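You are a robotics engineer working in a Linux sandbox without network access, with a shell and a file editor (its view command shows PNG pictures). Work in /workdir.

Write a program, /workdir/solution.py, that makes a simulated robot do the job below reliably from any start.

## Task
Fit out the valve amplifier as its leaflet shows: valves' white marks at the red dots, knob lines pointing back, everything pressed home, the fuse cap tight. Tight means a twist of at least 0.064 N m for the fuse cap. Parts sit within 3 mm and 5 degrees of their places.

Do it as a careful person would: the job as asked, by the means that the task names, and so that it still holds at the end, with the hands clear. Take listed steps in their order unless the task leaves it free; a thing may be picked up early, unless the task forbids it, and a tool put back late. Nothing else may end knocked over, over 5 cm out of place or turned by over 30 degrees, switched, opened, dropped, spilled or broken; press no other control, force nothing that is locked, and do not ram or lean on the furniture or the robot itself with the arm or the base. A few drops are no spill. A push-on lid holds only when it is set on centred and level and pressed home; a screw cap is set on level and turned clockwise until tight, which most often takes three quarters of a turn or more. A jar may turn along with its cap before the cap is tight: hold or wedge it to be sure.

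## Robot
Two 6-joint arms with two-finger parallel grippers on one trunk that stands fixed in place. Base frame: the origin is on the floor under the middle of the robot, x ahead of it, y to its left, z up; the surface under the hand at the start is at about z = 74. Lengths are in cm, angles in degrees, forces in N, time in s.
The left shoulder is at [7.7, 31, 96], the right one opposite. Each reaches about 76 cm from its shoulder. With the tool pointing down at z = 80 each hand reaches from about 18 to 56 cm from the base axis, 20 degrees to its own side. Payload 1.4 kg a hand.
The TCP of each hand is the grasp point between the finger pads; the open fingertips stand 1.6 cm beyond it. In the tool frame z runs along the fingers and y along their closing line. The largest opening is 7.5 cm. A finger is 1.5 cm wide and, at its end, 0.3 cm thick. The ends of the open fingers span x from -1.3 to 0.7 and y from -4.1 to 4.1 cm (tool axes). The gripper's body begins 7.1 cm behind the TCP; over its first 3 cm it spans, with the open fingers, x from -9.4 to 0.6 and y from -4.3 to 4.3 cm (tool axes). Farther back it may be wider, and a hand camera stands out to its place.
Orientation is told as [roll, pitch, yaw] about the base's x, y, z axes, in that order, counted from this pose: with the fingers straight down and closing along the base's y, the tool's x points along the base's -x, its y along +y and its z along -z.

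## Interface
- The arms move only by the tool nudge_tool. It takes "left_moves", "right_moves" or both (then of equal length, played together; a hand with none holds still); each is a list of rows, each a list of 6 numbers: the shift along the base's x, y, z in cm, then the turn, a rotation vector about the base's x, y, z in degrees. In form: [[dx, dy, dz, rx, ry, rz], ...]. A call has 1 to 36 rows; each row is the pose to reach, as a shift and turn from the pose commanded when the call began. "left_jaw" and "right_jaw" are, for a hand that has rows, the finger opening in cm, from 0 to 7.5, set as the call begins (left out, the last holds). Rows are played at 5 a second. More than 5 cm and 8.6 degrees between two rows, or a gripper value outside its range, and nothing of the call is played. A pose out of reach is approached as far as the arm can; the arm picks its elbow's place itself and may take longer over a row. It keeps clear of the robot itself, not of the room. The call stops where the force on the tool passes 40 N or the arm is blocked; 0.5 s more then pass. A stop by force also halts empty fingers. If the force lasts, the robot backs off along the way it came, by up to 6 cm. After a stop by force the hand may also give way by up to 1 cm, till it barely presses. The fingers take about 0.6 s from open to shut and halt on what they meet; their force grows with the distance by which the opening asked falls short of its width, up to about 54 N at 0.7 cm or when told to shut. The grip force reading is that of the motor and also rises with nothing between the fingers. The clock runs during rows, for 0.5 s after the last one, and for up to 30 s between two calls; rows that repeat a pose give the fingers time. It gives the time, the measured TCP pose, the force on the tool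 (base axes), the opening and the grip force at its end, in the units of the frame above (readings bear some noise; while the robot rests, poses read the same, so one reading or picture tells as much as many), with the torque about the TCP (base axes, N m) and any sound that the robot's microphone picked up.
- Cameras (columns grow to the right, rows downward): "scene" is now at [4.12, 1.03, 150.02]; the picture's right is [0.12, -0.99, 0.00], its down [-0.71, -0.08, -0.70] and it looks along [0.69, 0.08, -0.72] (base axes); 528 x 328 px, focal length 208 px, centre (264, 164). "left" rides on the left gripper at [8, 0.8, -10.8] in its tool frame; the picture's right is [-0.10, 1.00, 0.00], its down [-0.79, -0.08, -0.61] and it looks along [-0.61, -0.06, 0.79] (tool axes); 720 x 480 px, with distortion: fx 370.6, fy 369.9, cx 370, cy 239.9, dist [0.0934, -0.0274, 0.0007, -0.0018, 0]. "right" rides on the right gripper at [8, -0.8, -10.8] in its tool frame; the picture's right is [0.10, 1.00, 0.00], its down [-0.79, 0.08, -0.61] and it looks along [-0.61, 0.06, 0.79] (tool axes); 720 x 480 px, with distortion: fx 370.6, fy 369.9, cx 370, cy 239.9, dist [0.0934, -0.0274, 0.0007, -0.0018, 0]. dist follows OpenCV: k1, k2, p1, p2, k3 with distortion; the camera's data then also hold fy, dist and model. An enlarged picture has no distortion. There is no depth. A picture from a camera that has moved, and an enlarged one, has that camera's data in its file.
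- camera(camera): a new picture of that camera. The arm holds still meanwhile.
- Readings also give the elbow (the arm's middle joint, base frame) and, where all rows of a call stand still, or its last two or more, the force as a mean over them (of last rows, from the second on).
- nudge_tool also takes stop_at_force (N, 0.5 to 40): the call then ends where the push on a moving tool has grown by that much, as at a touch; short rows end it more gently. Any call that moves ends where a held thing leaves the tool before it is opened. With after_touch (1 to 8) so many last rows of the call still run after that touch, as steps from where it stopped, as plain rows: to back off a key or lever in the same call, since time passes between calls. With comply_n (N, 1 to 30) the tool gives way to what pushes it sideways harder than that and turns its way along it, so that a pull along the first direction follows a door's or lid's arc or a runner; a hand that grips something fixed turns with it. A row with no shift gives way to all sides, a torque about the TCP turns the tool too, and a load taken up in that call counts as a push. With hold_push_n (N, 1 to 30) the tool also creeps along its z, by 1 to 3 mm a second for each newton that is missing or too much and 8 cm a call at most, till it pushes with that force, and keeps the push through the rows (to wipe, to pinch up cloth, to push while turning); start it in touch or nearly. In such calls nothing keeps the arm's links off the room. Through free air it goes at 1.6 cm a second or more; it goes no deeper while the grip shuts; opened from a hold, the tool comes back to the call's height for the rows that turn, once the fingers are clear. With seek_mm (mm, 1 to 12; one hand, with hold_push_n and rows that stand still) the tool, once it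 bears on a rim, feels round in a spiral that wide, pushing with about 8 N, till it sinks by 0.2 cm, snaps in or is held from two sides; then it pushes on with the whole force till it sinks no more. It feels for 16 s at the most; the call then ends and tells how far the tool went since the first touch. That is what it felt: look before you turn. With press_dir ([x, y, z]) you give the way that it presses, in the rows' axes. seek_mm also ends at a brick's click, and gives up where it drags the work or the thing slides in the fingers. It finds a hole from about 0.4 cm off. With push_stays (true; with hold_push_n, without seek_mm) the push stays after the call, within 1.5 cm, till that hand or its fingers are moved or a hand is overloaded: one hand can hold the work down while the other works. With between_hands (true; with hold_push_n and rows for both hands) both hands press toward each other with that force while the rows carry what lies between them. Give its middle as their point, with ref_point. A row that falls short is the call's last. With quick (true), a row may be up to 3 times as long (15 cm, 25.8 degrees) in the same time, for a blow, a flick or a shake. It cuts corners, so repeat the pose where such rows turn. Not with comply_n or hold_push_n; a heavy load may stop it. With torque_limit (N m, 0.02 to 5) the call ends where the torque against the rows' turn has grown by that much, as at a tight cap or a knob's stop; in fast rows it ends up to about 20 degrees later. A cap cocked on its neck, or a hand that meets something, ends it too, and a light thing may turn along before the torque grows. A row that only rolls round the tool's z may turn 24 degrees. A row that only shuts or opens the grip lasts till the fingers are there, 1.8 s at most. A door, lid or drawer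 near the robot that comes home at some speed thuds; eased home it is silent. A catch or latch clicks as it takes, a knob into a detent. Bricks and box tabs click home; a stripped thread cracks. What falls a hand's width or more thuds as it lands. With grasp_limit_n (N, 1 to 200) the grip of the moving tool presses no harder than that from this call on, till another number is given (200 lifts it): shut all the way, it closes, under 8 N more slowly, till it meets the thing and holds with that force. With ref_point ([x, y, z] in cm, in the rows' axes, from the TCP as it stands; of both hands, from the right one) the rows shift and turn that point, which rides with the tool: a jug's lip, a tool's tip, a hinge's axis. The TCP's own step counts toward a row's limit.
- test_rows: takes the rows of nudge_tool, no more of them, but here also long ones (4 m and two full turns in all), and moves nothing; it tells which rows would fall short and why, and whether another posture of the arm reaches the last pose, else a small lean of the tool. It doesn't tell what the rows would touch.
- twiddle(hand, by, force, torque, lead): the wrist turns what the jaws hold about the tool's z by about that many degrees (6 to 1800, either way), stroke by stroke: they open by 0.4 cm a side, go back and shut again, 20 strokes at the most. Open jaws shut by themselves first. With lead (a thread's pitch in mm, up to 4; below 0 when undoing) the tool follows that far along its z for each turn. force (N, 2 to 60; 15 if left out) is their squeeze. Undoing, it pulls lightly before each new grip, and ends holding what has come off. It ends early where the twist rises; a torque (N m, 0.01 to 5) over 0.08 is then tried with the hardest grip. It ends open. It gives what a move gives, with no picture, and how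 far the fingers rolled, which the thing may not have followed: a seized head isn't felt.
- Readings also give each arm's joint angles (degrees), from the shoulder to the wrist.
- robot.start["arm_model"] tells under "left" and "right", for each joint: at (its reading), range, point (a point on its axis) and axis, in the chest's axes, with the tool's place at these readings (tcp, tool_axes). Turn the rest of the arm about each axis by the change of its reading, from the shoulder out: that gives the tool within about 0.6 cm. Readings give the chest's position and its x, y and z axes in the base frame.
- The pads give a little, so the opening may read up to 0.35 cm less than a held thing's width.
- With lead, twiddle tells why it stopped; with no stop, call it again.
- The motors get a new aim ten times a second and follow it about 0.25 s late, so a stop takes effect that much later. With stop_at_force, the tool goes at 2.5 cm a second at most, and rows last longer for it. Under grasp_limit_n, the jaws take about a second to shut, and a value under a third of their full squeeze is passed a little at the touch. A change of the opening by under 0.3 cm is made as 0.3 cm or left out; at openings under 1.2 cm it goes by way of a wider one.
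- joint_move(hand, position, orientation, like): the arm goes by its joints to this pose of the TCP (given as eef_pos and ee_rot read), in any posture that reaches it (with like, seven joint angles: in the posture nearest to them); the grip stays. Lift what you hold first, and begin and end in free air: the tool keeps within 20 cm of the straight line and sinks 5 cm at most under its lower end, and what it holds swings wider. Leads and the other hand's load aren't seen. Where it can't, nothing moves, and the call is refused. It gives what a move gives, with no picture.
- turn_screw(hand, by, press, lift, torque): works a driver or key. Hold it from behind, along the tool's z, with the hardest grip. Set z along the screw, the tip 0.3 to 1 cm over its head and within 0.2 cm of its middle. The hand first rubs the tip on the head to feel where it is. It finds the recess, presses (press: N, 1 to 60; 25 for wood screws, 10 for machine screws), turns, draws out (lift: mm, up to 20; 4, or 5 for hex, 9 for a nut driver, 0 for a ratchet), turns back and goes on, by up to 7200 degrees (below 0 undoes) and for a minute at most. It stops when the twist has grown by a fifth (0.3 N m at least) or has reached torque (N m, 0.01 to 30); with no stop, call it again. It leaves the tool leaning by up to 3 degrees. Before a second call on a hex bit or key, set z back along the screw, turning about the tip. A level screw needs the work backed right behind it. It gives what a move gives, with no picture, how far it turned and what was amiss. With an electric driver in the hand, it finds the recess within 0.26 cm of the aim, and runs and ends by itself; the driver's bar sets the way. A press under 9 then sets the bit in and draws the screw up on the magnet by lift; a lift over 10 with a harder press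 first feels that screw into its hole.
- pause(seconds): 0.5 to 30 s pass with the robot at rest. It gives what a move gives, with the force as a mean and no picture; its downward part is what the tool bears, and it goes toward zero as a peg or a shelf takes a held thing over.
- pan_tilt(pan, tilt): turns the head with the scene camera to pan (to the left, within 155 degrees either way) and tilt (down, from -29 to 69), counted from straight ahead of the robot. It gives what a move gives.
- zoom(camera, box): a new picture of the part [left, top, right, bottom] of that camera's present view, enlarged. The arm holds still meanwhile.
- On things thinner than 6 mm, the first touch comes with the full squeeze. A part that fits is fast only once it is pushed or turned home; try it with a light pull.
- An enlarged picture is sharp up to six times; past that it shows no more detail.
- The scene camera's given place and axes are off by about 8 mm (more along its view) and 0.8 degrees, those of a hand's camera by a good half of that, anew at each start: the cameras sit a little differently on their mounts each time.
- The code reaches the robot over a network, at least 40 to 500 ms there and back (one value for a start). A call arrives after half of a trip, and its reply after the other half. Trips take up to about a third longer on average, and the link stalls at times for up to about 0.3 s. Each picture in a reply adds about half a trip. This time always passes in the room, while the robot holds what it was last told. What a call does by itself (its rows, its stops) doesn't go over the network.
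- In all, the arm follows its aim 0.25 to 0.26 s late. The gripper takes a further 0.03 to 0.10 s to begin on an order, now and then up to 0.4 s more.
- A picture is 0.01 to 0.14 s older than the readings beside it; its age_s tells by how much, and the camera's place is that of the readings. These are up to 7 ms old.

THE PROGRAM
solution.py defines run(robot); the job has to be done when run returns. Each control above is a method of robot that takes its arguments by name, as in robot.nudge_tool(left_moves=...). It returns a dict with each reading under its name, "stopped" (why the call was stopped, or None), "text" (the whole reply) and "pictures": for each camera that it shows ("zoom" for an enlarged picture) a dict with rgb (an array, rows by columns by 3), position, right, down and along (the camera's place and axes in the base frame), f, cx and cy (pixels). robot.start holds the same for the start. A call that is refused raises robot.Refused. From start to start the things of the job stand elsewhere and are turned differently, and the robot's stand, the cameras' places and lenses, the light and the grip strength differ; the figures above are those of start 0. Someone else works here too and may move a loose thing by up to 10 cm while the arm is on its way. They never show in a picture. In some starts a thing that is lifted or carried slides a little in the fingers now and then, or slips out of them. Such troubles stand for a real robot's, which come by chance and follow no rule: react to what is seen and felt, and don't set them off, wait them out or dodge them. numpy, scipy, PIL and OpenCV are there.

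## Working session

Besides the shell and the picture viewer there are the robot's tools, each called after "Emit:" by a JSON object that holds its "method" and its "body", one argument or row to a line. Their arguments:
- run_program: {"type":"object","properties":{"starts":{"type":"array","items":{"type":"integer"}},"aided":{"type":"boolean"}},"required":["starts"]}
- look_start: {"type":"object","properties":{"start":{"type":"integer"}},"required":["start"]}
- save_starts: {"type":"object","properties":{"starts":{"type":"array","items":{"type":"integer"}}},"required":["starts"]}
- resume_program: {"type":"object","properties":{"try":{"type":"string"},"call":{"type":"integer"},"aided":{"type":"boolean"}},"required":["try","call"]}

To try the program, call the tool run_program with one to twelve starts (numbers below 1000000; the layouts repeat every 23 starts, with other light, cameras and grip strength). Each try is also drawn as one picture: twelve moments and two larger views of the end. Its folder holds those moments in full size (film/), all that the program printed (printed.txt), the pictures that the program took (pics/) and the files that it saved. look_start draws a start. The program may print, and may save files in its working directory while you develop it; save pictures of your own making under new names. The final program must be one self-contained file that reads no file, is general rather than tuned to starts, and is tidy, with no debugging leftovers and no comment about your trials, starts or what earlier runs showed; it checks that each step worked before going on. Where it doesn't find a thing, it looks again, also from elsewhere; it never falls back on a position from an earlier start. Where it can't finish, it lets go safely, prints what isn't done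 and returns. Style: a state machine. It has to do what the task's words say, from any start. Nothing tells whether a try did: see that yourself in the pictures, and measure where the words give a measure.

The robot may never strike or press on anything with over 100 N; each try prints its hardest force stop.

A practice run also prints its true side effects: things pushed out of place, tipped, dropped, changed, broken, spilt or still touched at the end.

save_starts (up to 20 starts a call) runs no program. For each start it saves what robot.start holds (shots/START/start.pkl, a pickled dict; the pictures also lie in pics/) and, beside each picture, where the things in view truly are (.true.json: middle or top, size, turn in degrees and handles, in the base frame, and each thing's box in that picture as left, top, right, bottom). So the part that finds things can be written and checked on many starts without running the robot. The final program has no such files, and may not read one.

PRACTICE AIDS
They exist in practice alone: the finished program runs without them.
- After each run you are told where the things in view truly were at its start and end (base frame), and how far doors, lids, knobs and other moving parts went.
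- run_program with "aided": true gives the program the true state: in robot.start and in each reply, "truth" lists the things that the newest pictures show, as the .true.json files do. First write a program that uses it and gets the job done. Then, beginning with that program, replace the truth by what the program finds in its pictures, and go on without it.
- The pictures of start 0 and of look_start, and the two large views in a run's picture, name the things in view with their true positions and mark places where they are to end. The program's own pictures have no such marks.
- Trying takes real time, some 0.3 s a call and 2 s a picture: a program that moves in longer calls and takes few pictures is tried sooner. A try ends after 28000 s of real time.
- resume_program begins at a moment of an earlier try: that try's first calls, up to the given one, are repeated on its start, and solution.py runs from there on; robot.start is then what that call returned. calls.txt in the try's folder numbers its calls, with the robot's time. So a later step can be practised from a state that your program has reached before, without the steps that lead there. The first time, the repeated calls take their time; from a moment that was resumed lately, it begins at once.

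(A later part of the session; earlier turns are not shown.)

```bash
cd /workdir && cat src/vision.py src/model.py
```

```text
# ------------------------------------------------------------------ solids

class Lathe:
    """A solid of revolution about z, given by (radius, height) corners from the bottom up."""

    def __init__(self, profile):
        self.r, self.z = np.array(profile, float).T
        self.radius, self.bottom, self.top = self.r.max(), self.z[0], self.z[-1]
        self.low, self.high = vec(-self.radius, -self.radius, self.bottom), vec(self.radius, self.radius, self.top)

    def radius_at(self, z):
        return np.interp(z, self.z + np.arange(len(self.z)) * 1e-6, self.r)

    def distance(self, points):
        out = np.hypot(points[..., 0], points[..., 1]) - self.radius_at(points[..., 2])
        beyond = np.maximum(self.bottom - points[..., 2], points[..., 2] - self.top)
        return np.where((out > 0) & (beyond > 0), np.hypot(out, beyond), np.maximum(out, beyond))


class Box:
    def __init__(self, low, high):
        self.low, self.high = vec(*low), vec(*high)
        self.middle, self.half = (self.high + self.low) / 2, (self.high - self.low) / 2

    def distance(self, points):
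        d = np.abs(points - self.middle) - self.half
        return np.linalg.norm(np.maximum(d, 0), axis=-1) + np.minimum(d.max(axis=-1), 0)


class Gripper:
    """The hand in its tool frame, at a given opening."""
    Z = vec(-6.0, -5.2, -4.6, -3.6, -2.8, -1.6, -0.5, 1.6)
    BACK = vec(-9.7, -9.6, -7.5, -5.6, -4.7, -3.5, -2.6, -0.8)
    THICK = vec(2.6, 2.6, 2.6, 1.9, 1.5, 1.05, 0.7, 0.3)
    FRONT = 0.55

    def __init__(self, opening):
        self.gap = opening / 2
        wide = max(5.5, self.gap + 2.6)
        self.rack = Box((-9.7, -wide, -8.5), (0.7, wide, -5.8))

    def distance(self, points):
        x, y, z = points[..., 0], np.abs(points[..., 1]) - self.gap, points[..., 2]
        finger = np.maximum.reduce([x - self.FRONT, 0.75 * (np.interp(z, self.Z, self.BACK) - x), -y,
                                    y - np.interp(z, self.Z, self.THICK), z - self.Z[-1], self.Z[0] - z])
        return np.minimum(finger, self.rack.distance(points))

    def skin(self):
        """Points on the hand's surface: the fingers first, then rack, motor and camera."""
        fingers = []
        for z in np.linspace(self.Z[-1], self.Z[0], 12):
            back, thick = np.interp(z, self.Z, self.BACK), np.interp(z, self.Z, self.THICK)
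            for x in np.linspace(back, self.FRONT, 2 + int((self.FRONT - back) / 1.5)):
                fingers += [(x, side * (self.gap + t), z) for side in (-1, 1) for t in (0, thick)]
        wide = self.rack.half[1]
        body = [(x, y, z) for x in np.linspace(-9.7, 0.7, 7) for y in np.linspace(-wide, wide, 7)
                for z in (-5.8, -8.5)]
        body += [(-4.4 + 3.2 * math.cos(a), 3.2 * math.sin(a), z) for z in (-11, -13, -15, -17, -19, -21)
                 for a in np.arange(0, 6.28, 0.785)]
        body += [(x, 0, -11.5) for x in (0.5, 2, 3.5, 5, 6.5)]
        body += [(8.5 + 1.7 * math.cos(a), y, -11.8 + 1.7 * math.sin(a)) for y in (-2, 0, 2)
                 for a in np.arange(0, 6.28, 1.57)]
        return np.array(fingers), np.array(body)


def hidden(points, eye, solids):
    """Which points are screened from the eye by solids, each as (shape, pose, margin)."""
    toward = eye - points
    length = np.linalg.norm(toward, axis=-1, keepdims=True)
    steps = np.r_[np.arange(0.1, 4, 0.13), np.arange(4, 30, 0.25)]
    steps = steps[steps < length.min(initial=30.0)]
    path = points[:, None] + (toward / length)[:, None] * steps[:, None]
    screened = np.zeros(len(points), bool)
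    for shape, place, margin in solids:
        screened |= (shape.distance(apply(inverse(place), path)) < margin).any(axis=1)
    return screened


# ---------------------------------------------------------------- pictures

class View:
    """A picture with its lens; points are given in the camera's own frame."""

    def __init__(self, picture):
        self.rgb = np.asarray(picture["rgb"], np.float32)
        self.size = vec(self.rgb.shape[1], self.rgb.shape[0])
        self.focal = vec(picture["f"], picture.get("fy") or picture["f"])
        self.centre = vec(picture["cx"], picture["cy"]) - 0.5
        self.dist = np.array(picture.get("dist") if picture.get("dist") is not None else [0] * 5, float)
        u, _, vt = np.linalg.svd(np.array([picture["right"], picture["down"], picture["along"]], float).T)
        self.pose = pose(picture["position"], u @ vt)

    def project(self, points):
        depth = np.maximum(points[..., 2], 0.5)
        x, y = points[..., 0] / depth, points[..., 1] / depth
        if self.dist.any():
            k1, k2, p1, p2, k3 = self.dist
            r = np.minimum(x * x + y * y, 2.0)
            gain = 1 + r * (k1 + r * (k2 + r * k3))
            x, y = (x * gain + 2 * p1 * x * y + p2 * (r + 2 * x * x),
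                    y * gain + 2 * p2 * x * y + p1 * (r + 2 * y * y))
        return np.stack([x, y], axis=-1) * self.focal + self.centre

    def rays(self, pixels):
        flat = ((np.asarray(pixels, float) - self.centre) / self.focal).reshape(-1, 1, 2)
        flat = cv2.undistortPoints(flat, np.eye(3), self.dist).reshape(-1, 2)
        return unit(np.c_[flat, np.ones(len(flat))])

    def contains(self, pixels, border=3):
        return ((pixels > border) & (pixels < self.size - 1 - border)).all(axis=-1)

    def sample(self, pixels, image=None):
        """Colours (or values of another image of this size) at the pixels."""
        image = self.rgb if image is None else image
        flat = np.asarray(pixels, np.float32).reshape(-1, 2)
        padded = np.resize(flat, (-(-len(flat) // 1024), 1024, 2))
        values = cv2.remap(image, padded, None, cv2.INTER_LINEAR, borderMode=cv2.BORDER_REPLICATE)
        return values.reshape((-1,) + image.shape[2:])[:len(flat)].reshape(pixels.shape[:-1] + image.shape[2:])


# ------------------------------------------------- fitting models to pictures

class Marks:
    """Points of a model: on edges (with their tangents) or the middles of small dark spots."""

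    def __init__(self, points=(), tangents=(), spot=0.0):
        self.points = np.array(points, float).reshape(-1, 3)
        self.tangents = np.broadcast_to(np.array(tangents, float).reshape(-1, 3), self.points.shape)
        self.spot = np.broadcast_to(np.array(spot, float), len(self.points))

    def __add__(self, other):
        return Marks(np.r_[self.points, other.points], np.r_[self.tangents, other.tangents],
                     np.r_[self.spot, other.spot])

    def __getitem__(self, keep):
        return Marks(self.points[keep], self.tangents[keep], self.spot[keep])

    def __len__(self):
        return len(self.points)

    def moved(self, T):
        return Marks(apply(T, self.points), self.tangents @ T[:3, :3].T, self.spot)


def line_marks(start, end, spacing):
    start, end = vec(*start), vec(*end)
    count = max(1, int(np.linalg.norm(end - start) / spacing))
    return Marks(start + (end - start) * (np.arange(count)[:, None] + 0.5) / count, unit(end - start))


def ring_marks(radius, height, spacing):
    angle = np.linspace(0, 2 * np.pi, max(12, int(2 * np.pi * radius / spacing)), endpoint=False)
    c, s = np.cos(angle), np.sin(angle)
    return Marks(np.c_[radius * c, radius * s, 0 * c + height], np.c_[-s, c, 0 * c])


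def flank_marks(lower, upper, eye, spacing):
    """The two outline edges of the cone between two (radius, height) corners."""
    (r1, z1), (r2, z2) = lower, upper
    cosine = (r1 + (r2 - r1) / (z2 - z1) * (eye[2] - z1)) / max(math.hypot(eye[0], eye[1]), 1e-6)
    marks = Marks()
    if abs(cosine) < 0.97:
        for side in (-1, 1):
            a = math.atan2(eye[1], eye[0]) + side * math.acos(cosine)
            c, s = math.cos(a), math.sin(a)
            marks += line_marks((r1 * c, r1 * s, z1), (r2 * c, r2 * s, z2), spacing)
    return marks


def dome_marks(radius, base, top, eye):
    """The outline of a dome, half an ellipsoid, that rises from the height base to top."""
    size, centre = vec(radius, radius, top - base), vec(0, 0, base)
    toward = (eye - centre) / size
    far = toward @ toward
    side = unit(np.cross(UP, toward))
    up, angle = unit(np.cross(toward, side)), np.linspace(0.1, np.pi - 0.1, 24)[:, None]
    points = toward / far + math.sqrt(max(1 - 1 / far, 0)) * (np.cos(angle) * side + np.sin(angle) * up)
    return Marks(centre + size * points, unit(size * (np.cos(angle) * up - np.sin(angle) * side)))


def normals_of(view, T, marks):
    """Pixels of the marks, their normals in the picture and the pixels to a cm there."""
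    inside = apply(T, marks.points)
    pixels = view.project(inside)
    along = unit(view.project(apply(T, marks.points + 0.01 * marks.tangents)) - pixels + 1e-9)
    return pixels, along[:, ::-1] * (1, -1), view.focal[0] / inside[:, 2]


def find_edges(view, T, marks, reach):
    """For each mark the nearest strong edge across it: pixel, normal and weight."""
    pixels, normals, scale = normals_of(view, T, marks)
    span = max(1.5, reach * float(np.median(scale)))
    step = max(0.5, span / 12)
    half = int(span / step) + 6
    across = np.arange(-half, half + 1) * step
    aside = np.linspace(-1, 1, 5) * float(np.clip(0.04 * np.median(scale), 1.2, 4))
    grid = (pixels[:, None, None] + normals[:, None, None] * across[:, None, None]
            + (normals[:, ::-1] * (1, -1))[:, None, None] * aside[:, None])
    profile = view.sample(grid).mean(axis=2)
    blur = max(0.9 / step, 1.0)
    slope = np.linalg.norm(ndimage.gaussian_filter1d(profile, blur, axis=1, order=1), axis=-1) * blur
    level = ndimage.gaussian_filter1d(profile.mean(axis=-1), 2 * blur, axis=1)
    strength = slope / (0.012 * level + 0.7)
    peak = (slope >= np.roll(slope, 1, 1)) & (slope > np.roll(slope, -1, 1)) & (np.abs(across) <= span)
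    merit = peak * strength / (strength + 4) * np.exp(-(across / span) ** 2)
    row, best = np.arange(len(pixels)), np.clip(merit.argmax(axis=1), 1, len(across) - 2)
    a, b, c = (slope[row, best + k] for k in (-1, 0, 1))
    offset = across[best] + step * np.clip(0.5 * (a - c) / np.minimum(a - 2 * b + c, -1e-6), -1, 1)
    weight = np.clip((strength[row, best] - 1.0) / 2.5, 0, 1) * peak[row, best]
    return pixels + normals * offset[:, None], normals, weight


def find_spots(view, T, marks, reach):
    """For each mark the middle of the nearest dark spot in its level plane: pixel and weight."""
    found, weight = np.zeros((len(marks), 2)), np.zeros(len(marks))
    for size in np.unique(marks.spot):
        which = marks.spot == size
        step = size / 3
        half = int((reach + 2.5 * size) / step)
        axis = np.arange(-half, half + 1) * step
        grid = np.stack(np.meshgrid(axis, axis, [0.0], indexing="ij"), axis=-1)[:, :, 0]
        shade = view.sample(view.project(apply(T, marks.points[which, None, None] + grid)))[..., 1]
        wide = ndimage.gaussian_filter(shade, (0, 4.5, 4.5), mode="nearest")
        dark = 1 - ndimage.gaussian_filter(shade, (0, 2, 2), mode="nearest") / (wide + 1)
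        far = np.linalg.norm(grid, axis=-1)
        peak = (dark == ndimage.maximum_filter(dark, (1, 3, 3))) & (far <= reach + step)
        merit = peak * np.clip(dark, 0, 0.1) * np.exp(-(far / (reach + step)) ** 2)
        row = np.arange(which.sum())
        i, j = np.clip(np.unravel_index(merit.reshape(len(row), -1).argmax(axis=1), far.shape), 1, 2 * half - 1)
        middle = dark[row, i, j]
        point, roundness = marks.points[which] + grid[i, j], []
        for k, (a, c) in enumerate(((dark[row, i - 1, j], dark[row, i + 1, j]),
                                    (dark[row, i, j - 1], dark[row, i, j + 1]))):
            curve = np.minimum(a - 2 * middle + c, -1e-6)
            point[:, k] += step * np.clip(0.5 * (a - c) / curve, -1, 1)
            roundness.append(-curve)
        found[which] = view.project(apply(T, point))
        weight[which] = (np.clip((middle - 0.015) / 0.03, 0, 1) * peak[row, i, j]
                         * (np.minimum(*roundness) > 0.15 * np.maximum(*roundness)))
    return found, weight


class Fit:
    """A model's pose in the camera's frame, the share of its marks that were met, and its covariance."""

    def __init__(self, T, support, count, covariance):
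        self.T, self.support, self.count, self.covariance = T, support, count, covariance


def nudged(T, step):
    return T @ pose(step[:3], rot(step[3:]))


def own_step(T, start):
    """The step, in the model's own axes, that leads from start to T."""
    d = inverse(start) @ T
    return np.r_[d[:3, 3], rotvec(d[:3, :3])]


def pixel_slopes(view, T, points):
    base = view.project(apply(T, points))
    return base, np.stack([(view.project(apply(nudged(T, e * 0.01), points)) - base) / 0.01 for e in np.eye(6)], -1)


def visible_marks(view, T, marks):
    inside = apply(T, marks.points)
    return marks[view.contains(view.project(inside)) & (inside[:, 2] > 2)]


def refine(views, marks_for, T, prior, spread, reaches):
    """Move the model onto the pictures' edges and spots, searching ever less far."""
    stiffness = np.linalg.inv(spread) if np.ndim(spread) == 2 else np.diag(1.0 / np.square(spread))
    support, total, normal = 0.0, 0, stiffness
    for reach in reaches:
        marks, pairs, total = marks_for(T), [], 0
        for view in views:
            seen = visible_marks(view, T, marks)
            edges, spots = seen[seen.spot == 0], seen[seen.spot > 0]
            total += len(edges) + 4 * len(spots)
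            if len(edges):
                pairs.append((view, edges.points) + find_edges(view, T, edges, reach) + (1.0,))
            if len(spots):
                found, weight = find_spots(view, T, spots, reach)
                pairs += [(view, spots.points, found, np.tile(n, (len(spots), 1)), weight, 2.0) for n in np.eye(2)]
        if total < 8:
            return Fit(T, 0.0, total, np.linalg.inv(stiffness))
        for _ in range(3):
            normal, pull, support = stiffness.copy(), -stiffness @ own_step(T, prior), 0.0
            for view, points, found, normals, weight, worth in pairs:
                pixels, slopes = pixel_slopes(view, T, points)
                miss = ((found - pixels) * normals).sum(axis=1)
                J = np.einsum("nk,nkp->np", normals, slopes)
                noise = np.maximum(0.35 * reach * view.focal[0] / apply(T, points)[:, 2], 0.6)
                agree = weight / (1 + (miss / noise) ** 2) ** 2
                w = worth * agree / noise ** 2 / 2
                normal += J.T @ (J * w[:, None])
                pull += J.T @ (w * miss)
                support += worth * (np.minimum(2 * weight, 1) * (np.abs(miss) < 1.5 * noise)).sum()
            T = nudged(T, np.linalg.solve(normal, pull))
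    return Fit(T, support / total, total, np.linalg.inv(normal))


def evidence_maps(view, blur):
    """Blurred maps of edge direction (three tensor parts) and of small dark spots."""
    smooth = cv2.GaussianBlur(view.rgb, (0, 0), max(0.8, blur / 4))
    gain = max(0.9, blur / 4) / (0.012 * smooth.mean(axis=2) + 0.7) / 8
    gx, gy = (cv2.Sobel(smooth, cv2.CV_32F, *order) * gain[..., None] for order in ((1, 0), (0, 1)))
    tensor = np.stack([(gx * gx).sum(2), (gx * gy).sum(2), (gy * gy).sum(2)], axis=-1)
    tensor /= (tensor[..., 0] + tensor[..., 2] + 9)[..., None]
    green = cv2.GaussianBlur(view.rgb[..., 1], (0, 0), 0.7)
    size = 2 * int(2.5 * blur) + 3
    ground = cv2.morphologyEx(green, cv2.MORPH_CLOSE, np.ones((size, size), np.uint8))
    dark = np.clip(4 * (1 - green / (ground + 1)) - 0.4, 0, 1) * (ground > 0.7 * np.percentile(green, 80))
    dark = cv2.dilate(dark.astype(np.float32), np.ones((int(blur) | 1,) * 2, np.uint8))
    return cv2.GaussianBlur(np.dstack([tensor, dark]).astype(np.float32), (0, 0), 0.7 * blur)


def search(view, marks, T, shifts, variants, grain, keep):
    """The best few poses among the variants of T, each shifted by each of the shifts (model axes)."""
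    marks = visible_marks(view, T, marks)
    if len(marks) < 6:
        return [T]
    marks = marks[(marks.spot > 0) | (np.arange(len(marks)) % (1 + len(marks) // 220) == 0)]
    maps = evidence_maps(view, max(1.0, grain * view.focal[0] / np.median(apply(T, marks.points)[:, 2])))
    scores = []
    for variant in variants:
        base, slopes = pixel_slopes(view, variant, marks.points)
        nx, ny = normals_of(view, variant, marks)[1].T
        pixels = base + np.einsum("nkp,sp->snk", slopes[..., :3], shifts)
        m = view.sample(pixels, maps)
        edge = m[..., 0] * (nx * nx - 0.5 * ny * ny) + 3 * m[..., 1] * nx * ny + m[..., 2] * (ny * ny - 0.5 * nx * nx)
        scores.append((np.where(marks.spot > 0, 3 * m[..., 3], edge) * view.contains(pixels)).sum(axis=1))
    scores = np.array(scores)
    best, score, chosen = scores.argmax(axis=0), scores.max(axis=0), []
    for _ in range(keep):
        k = int(score.argmax())
        chosen.append(variants[best[k]] @ pose(shifts[k]))
        score[np.linalg.norm(shifts - shifts[k], axis=1) < 3 * grain] = -np.inf
    return chosen


def disc(radius, step, first=(1, 0, 0), second=(0, 1, 0)):
    """A grid of shifts over a disc in the plane of two directions."""
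    axis = np.arange(-int(radius / step), int(radius / step) + 1) * step
    a, b = (g.ravel() for g in np.meshgrid(axis, axis))
    return (np.outer(a, first) + np.outer(b, second))[np.hypot(a, b) <= radius]
# ------------------------------------------------- the amplifier and its parts
# The amplifier's frame lies on the table under its middle, x toward its back.

TABLE = 74.0
SOCKET_TOP = 6.9
PLATE = SOCKET_TOP - 1.7
SOCKET_Y = {"driver": 8.8, "output L": 2.7, "output R": -3.1, "rectifier": -8.9}
HOLES = np.array([(-0.6, 0.595), (-0.6, -0.595), (0.55, 0.555), (0.55, -0.555), (-1.39, 0.0)])
FRONT_ROW = -5.84
DIALS = {"small knob": (6.2, 1.448), "large knob": (0.0, 1.9)}
HOLDER_Y = -8.5
SOCKET = Lathe([(1.8, PLATE), (1.8, SOCKET_TOP)])
SHAFT = Lathe([(0.62, PLATE), (0.62, PLATE + 0.25), (0.3, PLATE + 0.25), (0.3, PLATE + 1.49)])
HOLDER = Lathe([(0.937, PLATE), (0.937, PLATE + 1.3), (0.625, PLATE + 1.3), (0.625, PLATE + 2.13)])
TRANSFORMERS = [Box((4.0, 5.5, PLATE), (8.4, 10.9, 10.2)), Box((4.0, -1.1, PLATE), (8.4, 4.3, 10.2)),
                Box((4.0, -11.1, PLATE), (8.4, -3.4, 11.4))]
CHASSIS = [(box, np.eye(4)) for box in (Box((-8.5, -12, 0), (8.5, 12, PLATE)), Box((-8.7, 12, 0), (8.7, 13.2, PLATE + 0.2)),
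                                        Box((-8.7, -13.2, 0), (8.7, -12, PLATE + 0.2)))]
FITTINGS = ([(SOCKET, pose((0, y, 0))) for y in SOCKET_Y.values()]
            + [(SHAFT, pose((FRONT_ROW, y, 0))) for y, _ in DIALS.values()]
            + [(HOLDER, pose((FRONT_ROW, HOLDER_Y, 0)))] + [(box, np.eye(4)) for box in TRANSFORMERS])


def amplifier_marks(eye, screens=()):
    """Holes, dots, dial ticks and edges of the amplifier that can be seen from the eye."""
    marks = Marks([(x, y + dy, SOCKET_TOP) for y in SOCKET_Y.values() for x, dy in HOLES], (1, 0, 0), 0.21)
    for y, radius in DIALS.values():
        angles = np.radians(27.0 * np.arange(-5, 6))
        marks += Marks([(FRONT_ROW + radius * math.cos(a), y + radius * math.sin(a), PLATE) for a in angles],
                       (1, 0, 0), 0.1)
    marks += line_marks((-8.31, -11.5, PLATE - 0.13), (-8.31, 11.5, PLATE - 0.13), 0.7)
    for y in (-11.9, 11.92):
        marks += line_marks((-8, y, PLATE - 0.04), (3.5, y, PLATE - 0.04), 0.7)
    for box in TRANSFORMERS:
        low, high = box.middle[1] - box.half[1] + 0.5, box.middle[1] + box.half[1] - 0.5
        marks += line_marks((4.03, low, PLATE), (4.03, high, PLATE), 0.9)
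    for y in SOCKET_Y.values():
        marks += ring_marks(1.77, SOCKET_TOP - 0.03, 0.8).moved(pose((0, y, 0)))
    at = vec(FRONT_ROW, HOLDER_Y, 0)
    corners = list(zip(HOLDER.r, HOLDER.z))
    holder = flank_marks(*corners[:2], eye - at, 0.2) + flank_marks(*corners[2:], eye - at, 0.2)
    for corner in (corners[0], corners[1], corners[3], (0.34, HOLDER.top - 0.02)):
        holder += ring_marks(*corner, 0.25)
    marks += holder.moved(pose(at))
    solids = [(shape, place, -0.06) for shape, place in FITTINGS] + list(screens)
    return marks[~hidden(marks.points, eye, solids)]


def finger_marks(opening):
    """The outline of the two fingers as their own camera sees it, in the tool frame."""
    outer = [(0.45, 0.27, 1.55), (0.45, 0.74, -1.08), (0.5, 1.24, -2.4), (0.55, 1.77, -3.8)]
    inner = [(0.35, 0.0, 1.6), (-0.75, 0.0, 1.6), (-2.6, 0.06, -0.4), (-4.08, 0.12, -2.4)]
    marks = Marks()
    for side in (-1, 1):
        for corners in (outer, inner):
            corners = [(x, side * (opening / 2 + y), z) for x, y, z in corners]
            for start, end in zip(corners, corners[1:]):
                marks += line_marks(start, end, 0.2)
        marks += Marks([(0.42, side * (opening / 2 + y), 1.6) for y in (0.1, 0.135, 0.17)], (0, 1, 0))
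    return marks
```

```bash
cd /workdir && cat src/plan.py src/see.py exp/aid.py exp/dbg.py exp/u.py exp/r.py exp/f1.py tools/lib.py tools/fit.py tools/blob.py tools/cal_fuse.py
```

```text
# ---------------------------------------------------------------- planning

SLACK = 0.7


class Room:
    """What stands on the table, as far as it has been found."""

    def __init__(self):
        self.amplifier, self.parts = Amplifier(), parts_in_order()
        self.blocks = [Block("valve block", 12.5, 12.5, 2.0), Block("fuse block", 3.6, 5.0, 1.6)]

    def furniture(self, without=None):
        """The amplifier's and the blocks' solids."""
        found = [(block.body, block.place) for block in self.blocks if block is not without and block.place is not None]
        if without is not self.amplifier:
            found += [(shape, self.amplifier.place @ at) for shape, at in FITTINGS + CHASSIS]
        return found

    def loose(self, without=None):
        return [(part.body, part.place) for part in self.parts if part is not without and part.place is not None]

    def solids(self, without=None):
        return self.furniture(without) + self.loose(without) + [(ROBOT_PLATE, np.eye(4))]

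    def screens(self, thing):
        """What may hide a thing, each with the margin by which it does."""
        return [(*solid, -0.06) for solid in self.furniture(thing)] + [(*solid, 0.08) for solid in self.loose(thing)]

    def seat(self, part):
        return self.amplifier.place @ part.seat


def clearance(tool, skin, solids):
    """Least gap between the hand and the solids; the fingertips may come closer than the rest."""
    points = apply(tool, skin)
    allowance = np.interp(skin[:, 2], (0.0, 1.6), (0.0, 0.6))
    gap = (points[:, 2] - TABLE + 1.5 * allowance).min()
    for shape, place in solids:
        local = apply(inverse(place), points)
        if (np.maximum(local.min(axis=0) - shape.high, shape.low - local.max(axis=0)) < gap).all():
            gap = min(gap, (shape.distance(local) + allowance).min())
    return gap


def strain(arm, tool):
    """How awkward a pose is for the arm: 0 when easy, infinite when it cannot be taken."""
    q = arm.belief.joints_for(tool)
    if q is None:
        return math.inf
    limits = arm.kinematics.limits
    spare = min((q - limits[:, 0]).min(), (limits[:, 1] - q).min(), q[2] - arm.kinematics.crank - 22)
    if spare < 4:
        return math.inf
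    return 12 / spare + (abs(q[4] - 90) / 50) ** 2


def awkwardness(arm, tool, skin, solids, close, clear):
    """Cost of working at a pose, which is left by the shifts close, past things, and clear, in the open."""
    cost = max(strain(arm, shifted(tool, shift)) for shift in [0, *close, *clear])
    if cost < math.inf:
        gap = min(clearance(shifted(tool, shift), skin, solids) for shift in [0, *close])
        cost += math.inf if gap < 0.1 else 3 * max(0.0, 1.3 - gap) ** 2 / gap ** 0.5
    return cost


class Plan:
    def __init__(self, cost, arm, lean, pick_heading, seat_heading):
        self.cost, self.arm, self.lean = cost, arm, lean
        self.pick_heading, self.seat_heading = pick_heading, seat_heading


def plan_transfer(room, arms, part):
    """The best arm and hold for taking the part from where it stands to its seat, or None."""
    solids, seat, best = room.solids(without=part), room.seat(part), None
    wide, snug = (np.concatenate(Gripper(part.width + extra).skin()) for extra in (2 * SLACK, 0.7))
    for arm in arms:
        for lean in part.leans:
            def pick(turn):
                tool = part.place @ part.hold(turn, lean)
                back = -tool[:3, 2]
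                return awkwardness(arm, tool, wide, solids, (3 * UP, 3 * back, 7 * back), (8 * UP, 11 * back))

            seats = {turn: awkwardness(arm, seat @ part.hold(turn, lean), snug, solids, [2.5 * UP], [(part.gates[0] + 4) * UP])
                     + (turn / 70) ** 2 + ((lean - 25) / 20) ** 2 for turn in part.turns}
            seats = {turn: cost for turn, cost in seats.items() if cost < (best.cost if best else math.inf)}
            if part.keyed:
                options = [(cost + pick(turn), turn, turn) for turn, cost in seats.items()]
            elif seats:
                turn = min(seats, key=seats.get)
                options = [(seats[turn] + pick(first), first, turn) for first in range(-180, 180, 15)]
            else:
                options = []
            for cost, first, last in options:
                if cost < (best.cost if best else math.inf):
                    best = Plan(cost, arm, lean, first, last)
    return best


def plan_sweep(room, arm, part, plan):
    """The range of headings through which the hand can turn the part on its seat."""
    solids, skin = room.solids(without=part), np.concatenate(Gripper(part.width + 1.0).skin())

    def limit(step):
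        heading = plan.seat_heading
        while abs(heading - plan.seat_heading) < 60:
            tool = room.seat(part) @ part.hold(heading + step, plan.lean)
            if strain(arm, tool) > 3 or clearance(tool, skin, solids) < 0.9:
                break
            heading += step
        return heading

    return limit(-5), limit(5)


def plan_view(room, arms, point, distance, facing, lean_wanted):
    """An arm and a pose from which its camera sees the point in the free half of its picture."""
    solids, skin, options = room.solids(), np.concatenate(Gripper(7.5).skin()), []
    for arm in arms:
        for heading in range(-180, 180, 15):
            for lean in range(lean_wanted - 40, lean_wanted + 31, 10):
                R = hand_rotation(facing + heading, lean)
                eye = point - distance * R @ arm.mount[:3, :3] @ unit(vec(0, -0.3, 1))
                tool = pose(eye - R @ arm.mount[:3, 3], R)
                cost = strain(arm, tool) + (heading / 45) ** 2 + ((lean - lean_wanted) / 18) ** 2
                if cost < math.inf:
                    options.append((cost, len(options), arm, tool, eye))
    for _, _, arm, tool, eye in sorted(options):
        screened = hidden(point[None], eye, [(ROBOT_PLATE, np.eye(4), 1.0)])[0]
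        if not screened and clearance(tool, skin, solids) > 2.5:
            return arm, tool
    return None, None


def plan_route(arm, goal, skin, solids):
    """Postures that lead the hand to the goal with room to spare: straight there, or up and over."""
    start = arm.tool
    ends = [(T[:3, 3], clearance(T, skin, solids)) for T in (start, goal)]

    def shortfall(first, last):
        worst = 0.0
        for share in np.linspace(0, 1, 3 + int(np.abs(last - first).max() / 2.5))[1:]:
            T = arm.belief.tool(first + share * (last - first))
            needed = min([3.0] + [min(gap - 0.15, 1.0) + 0.15 * np.linalg.norm(T[:3, 3] - at) for at, gap in ends])
            worst = max(worst, needed - clearance(T, skin, solids))
        return worst

    def exits(T):
        """The best few ways from a pose up into the open, as postures and their shortfall."""
        here, found = arm.belief.joints_for(T), []
        inward = unit((arm.kinematics.foot - T[:3, 3]) * (1, 1, 0))
        for top in (0, 89, 95, 101, 107):
            for back in (0, 6, 13, -7):
                rise = max(top - T[2, 3], 0)
                way = [arm.belief.joints_for(shifted(T, UP * rise * share + inward * back * share ** 2))
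                       for share in (0.33, 0.67, 1.0)]
                if (rise or not top) and all(q is not None and arm.allows(q) for q in way):
                    found.append((rise + abs(back), way))
        return here, found

    (first, outs), (last, ins) = exits(start), exits(goal)
    if last is None:
        return None
    first = arm.joints if first is None else first
    known, best = {}, (math.inf, None)

    def leg(end, way):
        if id(way) not in known:
            known[id(way)] = max(shortfall(a, b) for a, b in zip([end] + way, way))
        return known[id(way)]

    for _, out, back in sorted(((a + b, out, back) for a, out in outs or [(0, [first])] for b, back in ins),
                               key=lambda option: option[0]):
        worst = max(leg(first, out), leg(last, back))
        if worst < best[0]:
            worst = max(worst, shortfall(out[-1], back[-1]))
        if worst < best[0]:
            best = worst, out + back[::-1] + [last]
        if worst <= 0:
            break
    return best[1] if best[0] < 1.5 else None
# ------------------------------------------------- seeing with a hand camera

def calibrate_mount(arm, view):
    """Find where the hand camera truly sits from the open fingers in its picture."""
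    T, marks = inverse(arm.mount), finger_marks(arm.opening)
    depths = [shifted(T, (0, 0, d)) for d in np.arange(-1.6, 1.7, 0.2)]
    starts = search(view, marks, T, disc(1.6, 0.08, arm.mount[:3, 0], arm.mount[:3, 1]), depths, 0.08, 3)
    fits = [refine([view], lambda _: marks, start, start, (1, 1, 1, 0.4, 0.4, 0.4), (0.2, 0.12, 0.08, 0.05, 0.05))
            for start in starts]
    best = max(fits, key=lambda fit: fit.support)
    if best.support > 0.75:
        arm.mount = inverse(best.T)
    return best.support > 0.75


def marks_past(thing, expected, arm, room):
    """A function from the thing's pose in the camera's frame to the marks that nothing hides."""
    back = inverse(arm.tool @ arm.mount @ expected)
    screens = [(shape, back @ at, margin) for shape, at, margin in room.screens(thing)]

    def marks_for(T):
        hand = (Gripper(arm.opening), inverse(arm.mount @ T), 0.07 if thing in room.parts else 0.15)
        return thing.marks(inverse(T)[:3, 3], screens + [hand])

    return marks_for


def in_sight(arm, thing, room):
    """The share of a standing thing's marks that the hand camera should see from where it is."""
    T = inverse(arm.tool @ arm.mount) @ thing.place
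    marks = visible_marks(arm.lens, T, marks_past(thing, T, arm, room)(T))
    return len(marks) / len(thing.marks(inverse(T)[:3, 3], []))


def best_fit(views, marks_for, expected, spread, turns):
    """Fit from the expected pose; where that is poor, search as far round it as it is in doubt."""
    doubt = math.sqrt(np.linalg.eigvalsh(spread[:3, :3])[-1])
    fits = [refine(views, marks_for, expected, expected, spread, (0.3, 0.2, 0.12, 0.07, 0.05))]
    if fits[0].support < 0.75:
        grain = float(np.clip(doubt / 3, 0.06, 0.2))
        heights = math.sqrt(spread[2, 2]) * (np.linspace(-1.5, 1.5, 5) if doubt > 0.4 else vec(-1.5, 0, 1.5))
        variants = [expected @ pose((0, 0, z), rot_z(turn)) for turn in turns for z in heights]
        for start in search(views[0], marks_for(expected), expected, disc(min(3 * doubt + 0.4, 3.5), grain),
                            variants, grain, 3):
            reaches = [reach for reach in (0.5, 0.4, 0.3, 0.2, 0.12, 0.07, 0.05) if reach <= 2.5 * grain + 0.06]
            fits.append(refine(views, marks_for, start, expected, spread, reaches))
    return max(fits, key=lambda fit: fit.support * fit.count ** 0.5)


def sight(arm, views, thing, room):
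    """Find a standing thing in the hand camera's pictures; correct the belief about hand and thing by it."""
    expected, slopes = arm.belief.expect(arm.joints, arm.mount, thing)
    spread = slopes @ arm.belief.covariance @ slopes.T
    if thing is room.amplifier:
        spread += np.diag(vec(0.02, 0.02, 0.02, 0.05, 0.05, 0.05) ** 2)
    else:
        ray = 0.008 * inverse(expected)[:3, 3]
        spread += np.diag(vec(0.03, 0.03, 0.03, 1.5, 1.5, 1.0) ** 2) + np.outer(np.r_[ray, 0, 0, 0], np.r_[ray, 0, 0, 0])
    turns = math.sqrt(spread[5, 5]) * np.linspace(-2, 2, 5) if thing.keyed else (0,)
    fit = best_fit(views, marks_past(thing, expected, arm, room), expected, spread, turns)
    if fit.support > 0.5:
        arm.belief.learn(slopes, spread, own_step(fit.T, expected), fit.covariance)
    return fit


def sight_bent(arm, view, room, force):
    """Find the amplifier while a push bends the arm, which teaches nothing about the arm at rest."""
    expected = inverse(arm.tool @ arm.mount) @ room.amplifier.place
    spread = spread_in_hand(arm.mount @ expected, np.zeros(3), (1 + force / 5) * vec(0.12, 0.12, 0.12, 0.4, 0.4, 0.4))
    return best_fit([view], marks_past(room.amplifier, expected, arm, room), expected, spread, (0,))


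def spread_in_hand(held, pivot, sigmas):
    """Covariance, in a held part's axes, of shifts and of turns about a pivot given in the tool's axes."""
    R, slopes = held[:3, :3], np.eye(6)
    slopes[:3, 3:] = np.radians(np.cross(np.eye(3), held[:3, 3] - pivot)).T
    slopes = np.vstack([R.T @ slopes[:3], R.T @ slopes[3:]]) * sigmas
    return slopes @ slopes.T


def sight_held(arm, views, part, room):
    """Find how the part sits between the fingers."""
    expected = inverse(arm.mount) @ arm.held
    spread = spread_in_hand(arm.held, vec(*part.pad), vec(0.25, 0.08, 0.25, 1.5, 2.5, 1.5))
    marks_for = marks_past(part, expected, arm, room)
    fit = best_fit(views, marks_for, expected, spread, (-4, 0, 4) if part.keyed else (0,))
    if fit.support > 0.5:
        arm.held = arm.mount @ refine(views, marks_for, fit.T, expected, spread, (0.04, 0.025, 0.025)).T
    return fit
TRUE_NAME={'rectifier':'red rectifier valve','output R':'black output valve','output L':'black output valve','driver':'small driver valve','shield':'valve shield','fuse':'glass fuse','fuse cap':'fuse cap','small knob':'small knob','large knob':'large knob'}
CENTRE={'rectifier':3.65,'output R':3.95,'output L':3.95,'driver':3.0,'shield':4.8,'fuse':1.6,'fuse cap':1.1,'small knob':.94,'large knob':.94}
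def true_pose(part,t): return pose(vec(*t['centre'])-UP*CENTRE[part.name],rot_z(t['yaw']+90))
def room_from_truth(room,things,amp=None):
    by=lambda n:[t for t in things if t['name']==n]
    flat=lambda t:pose((t['centre'][0],t['centre'][1],74),rot_z(t['yaw']+90))
    room.amplifier.place=(flat(by('valve amplifier')[0]) if by('valve amplifier') else amp)@pose((-.2,.1,0))
    for b in room.blocks:
        if by(b.name): b.place=flat(by(b.name)[0])
    for p in room.parts:
        c=by(TRUE_NAME[p.name])
        if p.name=='fuse' and not c: c=[dict(t,centre=list(t['centre'][:2])+[76.0]) for t in by('fuse block')]
        if p.name.startswith('output'):
            c=sorted(c,key=lambda t:apply(inverse(room.amplifier.place),t['centre'])[0])[p.name=='output L':]
        if c: p.place=true_pose(p,c[0]); p.place[2,3]=74+p.stands
def amp_of(n):
    n%=23
    return pose((36.8,39.6,74),rot_z(45)) if n in (10,13,18) else pose((39.6,-36.8,74),rot_z(-45)) if n in (11,14,21) else pose((54,2,74))
import pickle, time, traceback, copy, base64
np.set_printoptions(precision=2,suppress=True,linewidth=220)
LOGF=open('log.txt','w'); KEEPF=open('keep.pkl','wb'); JOB=[None]; LAST={}
def log(*a): print(*a,file=LOGF,flush=True)
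def keep(**k): pickle.dump(k,KEEPF); KEEPF.flush()
def ncall(): return JOB[0].link.robot._n-1+globals().get('OFFSET',0)
def truth_of(part):
    j=JOB[0]; c=[t for t in j.link.reading.get('truth') or [] if part is not None and t['name']==TRUE_NAME.get(part.name,part.name)]
    at=(j.arm.tool@j.arm.held)[:3,3] if j.arm is not None and j.arm.held is not None and part is j.part else part.place[:3,3] if part is not None and part.place is not None else 0
    return min(c,key=lambda t:np.linalg.norm(vec(*t['centre'])-at)) if c else None
def tstr(t): return '' if t is None else 'T%s/%g/%g'%(tuple(t['centre']),t['yaw']+90,t['tilt'])
def snapshot(j):
    robot=j.link.robot; reading=j.link.reading; j.link.robot=j.link.reading=None; rgb=[a.lens.rgb for a in j.arms]
    for a in j.arms: a.lens.rgb=None
    b=freeze(j)
    j.link.robot,j.link.reading=robot,reading
    for a,r in zip(j.arms,rgb): a.lens.rgb=r
    return b
class _P(pickle.Pickler):
    def persistent_id(s,o): return o.__name__ if isinstance(o,type) and globals().get(o.__name__) is o and o.__module__ not in ('builtins','collections') and not o.__module__.startswith(('numpy','scipy')) else None
class _U(pickle.Unpickler):
    def persistent_load(s,n): return globals()[n]
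def freeze(o):
    import io; f=io.BytesIO(); _P(f,4).dump(o); return f.getvalue()
def thaw(b):
    import io; return _U(io.BytesIO(b)).load()
_call=Link.call
def call(s,name,**k):
    r=_call(s,name,**k); j=JOB[0]; a=j.arm if j else None
    extra=[l for l in r['text'].split('\n') if l.startswith('heard')]
    if a is not None and (j.verbose or extra or r['stopped']):
        rows=k.get(a.side+'_moves'); cmd=stepped(a.command,np.array(rows[-1])) if rows else a.command; qc=a.kinematics.solve(cmd)
        where='off=%s'%j.offset()[[0,1,2,3,4,5]] if a.held is not None else 'p=%s'%a.tool[:3,3]
        log(f"   #{ncall()} {name[:5]}{len(rows or [])} t={r['time']:.0f} {where} tr={None if qc is None else qc-a.joints} Fz={a.force[2]:.0f} Mz={r[a.side+'_torque'][2]} o={a.opening}/{r[a.side+'_finger_force']}",tstr(truth_of(j.part)),r['stopped'] or '',*extra)
    return r
Link.call=call
_vinit=View.__init__
def vinit(s,p): _vinit(s,p); s.n=ncall() if JOB[0] else -1
View.__init__=vinit
def _wrap(f,kind):
    def g(arm,views,thing,room,*a,**k):
        j=JOB[0]; before=arm.tool; held=arm.held; place=thing.place; t=time.process_time(); snap=snapshot(j)
        fit=f(arm,views,thing,room,*a,**k)
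        keep(kind=kind,name=thing.name,ns=[v.n for v in views],side=arm.side,job=snap,reading={k:v for k,v in j.link.reading.items() if k not in('pictures',)},T=fit.T,support=fit.support,count=fit.count)
        more=''
        if kind=='held': more='dheld=%s'%own_step(arm.held,held)
        elif thing is not room.amplifier: more='at=%s %.0f d=%s %s'%(thing.place[:3,3],rotvec(thing.place[:3,:3])[2],difference(thing.place,place)[[0,1,2,5]],tstr(truth_of(thing)))
        if fit.count>8 or thing is not room.amplifier: log(f'  #{views[-1].n} {kind} {thing.name} {fit.support:.2f}/{fit.count} dtool={difference(arm.tool,before)}',more,'off=%s'%j.offset() if arm.held is not None else '','%.1fs'%(time.process_time()-t))
        return fit
    return g
sight=_wrap(sight,'sight'); sight_held=_wrap(sight_held,'held')
_hul=Job.height_under_load
def hul(j,f):
    snap=snapshot(j); h=_hul(j,f); keep(kind='load',name='amplifier',n=ncall(),job=snap,h=h); log(f'  #{ncall()} height {h:.2f} read {j.offset()[2]:.2f} at {f} N',tstr(truth_of(j.part))); return h
Job.height_under_load=hul
def drive(j,state,until=None):
    JOB[0]=j
    try:
        while state is not None:
            p=j.plan
            log(f"[{ncall()}] {state.__name__} {j.part and j.part.name} t={j.link.reading['time']:.0f} cpu={time.process_time():.0f}",(p.arm.side,p.lean,p.pick_heading,p.seat_heading,round(float(p.cost),1)) if state.__name__=='reach' else '')
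            keep(kind='state',name=state.__name__,part=j.part and j.part.name,n=ncall(),job=snapshot(j))
            if until and until(j,state): return state
            state=state()
    except Exception: log(traceback.format_exc()); print(traceback.format_exc()[-600:])
def resumed(robot,blob):
    j=thaw(base64.b64decode(blob)); j.link.robot,j.link.reading=robot,robot.start; JOB[0]=j; return j
Job.verbose=True
UNTIL=None
_rg=Job.regrip
def regrip(j):
    j.part.squeeze=40 if j.turned<790 else 200
    return _rg(j)
Job.regrip=regrip
def run(robot):
    j=resumed(robot,BLOB)
    fresh=parts_in_order()
    for p,f in zip(j.room.parts,fresh):
        keep_={k:getattr(p,k) for k in ('place','fitted')}; p.__dict__.clear(); p.__dict__.update(f.__dict__); p.__dict__.update(keep_)
    for p in j.room.parts:
        if p.fitted: p.place=j.room.seat(p)
    drive(j,getattr(j,STATE),UNTIL)
def run(robot):
    j=Job(robot); JOB[0]=j
    for a in j.arms: log(calibrate_mount(a,a.lens),a.mount[:3,3])
    pan=robot.start['head pan, tilt'][0]
    room_from_truth(j.room,robot.start['truth'],amp_of(10 if pan>22 else 11 if pan<-22 else 0))
    drive(j,j.choose,lambda j,s:s.__name__=='insert' and j.part.name=='fuse cap')
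import sys,json,glob,pickle,os,time
os.chdir('/workdir')
for f in ('kin','vision','model','parts','arm','plan','see','job'): exec(compile(open('src/%s.py'%f).read(),'src/%s.py'%f,'exec'))
exec(open('exp/aid.py').read())
np.set_printoptions(precision=2,suppress=True,linewidth=200)
class FakeRobot:
    def __init__(s,n): s.start=pickle.load(open('shots/%d/start.pkl'%n,'rb'))
def all_truth(n):
    out={}
    for m in (n,n+23):
        for f in glob.glob('shots/%d/pics/*.true.json'%m):
            d=json.load(open(f))
            for t in (d if isinstance(d,list) else d.get('things',d)): out[(t['name'],tuple(t['centre']))]=t
    return list(out.values())
def load(f):
    f=f.replace('.png','')
    d=json.load(open(f+'.json')); d['rgb']=cv2.imread(f+'.png')[...,::-1].copy()
    return d
def show(name,im): cv2.imwrite('/workdir/view/'+name+'.png',np.ascontiguousarray(im[...,::-1]) if im.ndim==3 else im)
s_=open('tools/shape.py').read(); exec(s_[s_.index('def draw'):])
def kept(run):
    f=open(run+'/keep.pkl','rb'); out=[]
    while True:
        try: out.append(pickle.load(f))
        except EOFError: break
    return out[0] if len(out)==1 and isinstance(out[0],list) else out
class _U(pickle.Unpickler):
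    def persistent_load(s,n): return globals()[n]
def job_of(k):
    import io; j=_U(io.BytesIO(k['job'])).load(); j.link.reading=k.get('reading'); return j
def views_of(run,k):
    f=pic_files(run); return [View(load(f[n])) for n in k['ns']]
def view_of(run,k):
    return View(load(pic_files(run)[k['n']]))
OFF={'021':113}
def pic_files(run):
    calls=[int(l.split()[0])-OFF.get(run[5:8],0) for l in open(run+'/calls.txt') if l.split()[3] in ('camera','zoom')]
    fs=[f for f in sorted(glob.glob(run+'/pics/*.png'),key=lambda f:int(f.split('/')[-1].split('_')[0])) if '/000_' not in f]
    return dict(zip(calls[::-1],fs[::-1]))
def run_truth(run):
    out={}
    for k in kept(run):
        for t in k.get('truth') or []: out[(t['name'],tuple(t['centre']))]=t
    return list(out.values())
exec(open('/workdir/tools/lib.py').read())
# usage: fit.py run n... : draws the kept fits whose last picture is call n
run=glob.glob('runs/'+sys.argv[1]+'*')[0]; ims=[]; want=[int(a) for a in sys.argv[2:] if a.isdigit()]; names=[a for a in sys.argv[2:] if not a.isdigit()]
for k in kept(run):
    if 'ns' in k and (k['ns'][-1] in want or not want) and (not names or any(n in k['name'] for n in names)) and k['count']>0:
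        j=job_of(k); arm=j.arms[k['side']=='right']; thing=[t for t in [j.room.amplifier]+j.room.parts+j.room.blocks if t.name==k['name']][0]
        v=views_of(run,k)[-1]; m=marks_past(thing,k['T'],arm,j.room)(k['T'])
        im=draw(v,k['T'],visible_marks(v,k['T'],m),crop=45,size=(440,360)); cv2.putText(im,'%d %s %.2f'%(k['ns'][-1],k['name'],k['support']),(3,12),0,.45,(255,255,0),1); ims.append(im)
show('a',tile(ims[:16],min(len(ims),3 if len(ims)<10 else 4)))
exec(open('/workdir/tools/lib.py').read()); import base64
run=glob.glob('runs/'+sys.argv[1]+'*')[0]
k=[k for k in kept(run) if k['kind']=='state' and k['n']==int(sys.argv[2])][int(sys.argv[3]) if len(sys.argv)>3 else 0]
print(run,k['name'],k['part'],len(k['job'])); open('exp/blob.py','w').write('BLOB=%r\nSTATE=%r\nOFFSET=%d\n'%(base64.b64encode(k['job']).decode(),k['name'],k['n']+OFF.get(run[5:8],0)))
exec(open('/workdir/tools/lib.py').read())
run='runs/021_start0'; K=[k for k in kept(run) if 'ns' in k]; f=pic_files(run)
obs=[]; hands=[]
for k in K:
    if k['kind']=='held' and k['name']=='fuse' and k['ns'][-1]<200:
        a=[x for x in K if x['ns'][-1]==k['ns'][-1]-1][0]; j=job_of(k); arm=j.arms[0]
        t=[t for t in k['reading']['truth'] if t['name']=='glass fuse'][0]
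        c=apply(a['T'],vec(*t['centre'])-vec(53.85,2.05,73.95)); T=k['T']; T=shifted(T,c-apply(T,(0,0,1.6)))
        print(k['ns'],t['centre'],t['tilt'],'fit-truth in amp',a['T'][:3,:3].T@(apply(k['T'],(0,0,1.6))-c))
        a_=k['T']; b0=apply(a_,(0,0,0)); b1=apply(a_,(0,0,3.2)); rb=unit(b0); rt=unit(b1)
        from scipy.optimize import least_squares
        o=least_squares(lambda d:np.r_[((d[0]*rb+d[1]*rt)/2-c),10*(np.linalg.norm(d[0]*rb-d[1]*rt)-3.2)],[np.linalg.norm(b0)*1.05,np.linalg.norm(b1)*1.02]).x
        z=unit(o[1]*rt-o[0]*rb); ax=np.cross(a_[:3,2],z); T=pose(o[0]*rb,rot(np.degrees(ax))@a_[:3,:3]); print('   init tilt',rotvec(a['T'][:3,:3].T@T[:3,:3]))
        obs.append((View(load(f[k['ns'][-1]])),T,c)); hands.append((Gripper(arm.opening),arm.mount))
def fn(g,eye,T,k):
    r,L,c,gl,H,ct,L2=g; m=Marks()
    for rr,z in ((r,c),(r-c,L),(r,H-L2),(ct,H)): m+=ring_marks(1,0,.2).moved(np.diag([rr,rr,1,1])).moved(pose((0,0,z)))
    for rr,z1,z2 in ((r,.08,.45),(gl,.8,2.4),(r,2.75,3.1)):
        fm=flank_marks((rr,z1),(rr,z2),eye,1e9)
        for p,t in zip(fm.points,fm.tangents): m+=Marks(p+t*(z2-z1)*np.linspace(-.5,.5,10)[:,None],t)
    if k is None: return m,None
    body=Lathe([(r-c,0),(r,c),(r,L-c),(r-c,L),(.01,L),(.01,H-L),(r-c,H-L),(r,H-L+c),(r,H-c),(r-c,H)])
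    return m,~hidden(m.points,eye,[(body,np.eye(4),-.02),(hands[k][0],inverse(hands[k][1]@T),.07)])
g,s,Ts,st=shape_fit([(v,T) for v,T,c in obs],fn,(.3175,.58,.035,.285,3.2,.28,.55),(.001,.1,.03,.05,.001,.05,.1),reaches=(.06,.04,.03,.02,.015,.015,.012,.012),free_pose=(.5,.5,.5,5,5,.01))
print('%.4f '*7%tuple(g),s,st); ims=[]
for i,((v,_,c),T) in enumerate(zip(obs,Ts)):
    p=apply(T,(0,0,g[4]/2)); a=[x for x in K if x['ns'][-1]==[138,143,158,173,193][i]][0]
    print('scale %.3f'%(np.linalg.norm(c)/np.linalg.norm(p)),rotvec(a['T'][:3,:3].T@T[:3,:3]))
    m,vis=fn(g,inverse(T)[:3,3],T,i); ims.append(draw(v,T,m[vis],crop=20,size=(260,900)))
show('a',tile(ims,5))
```

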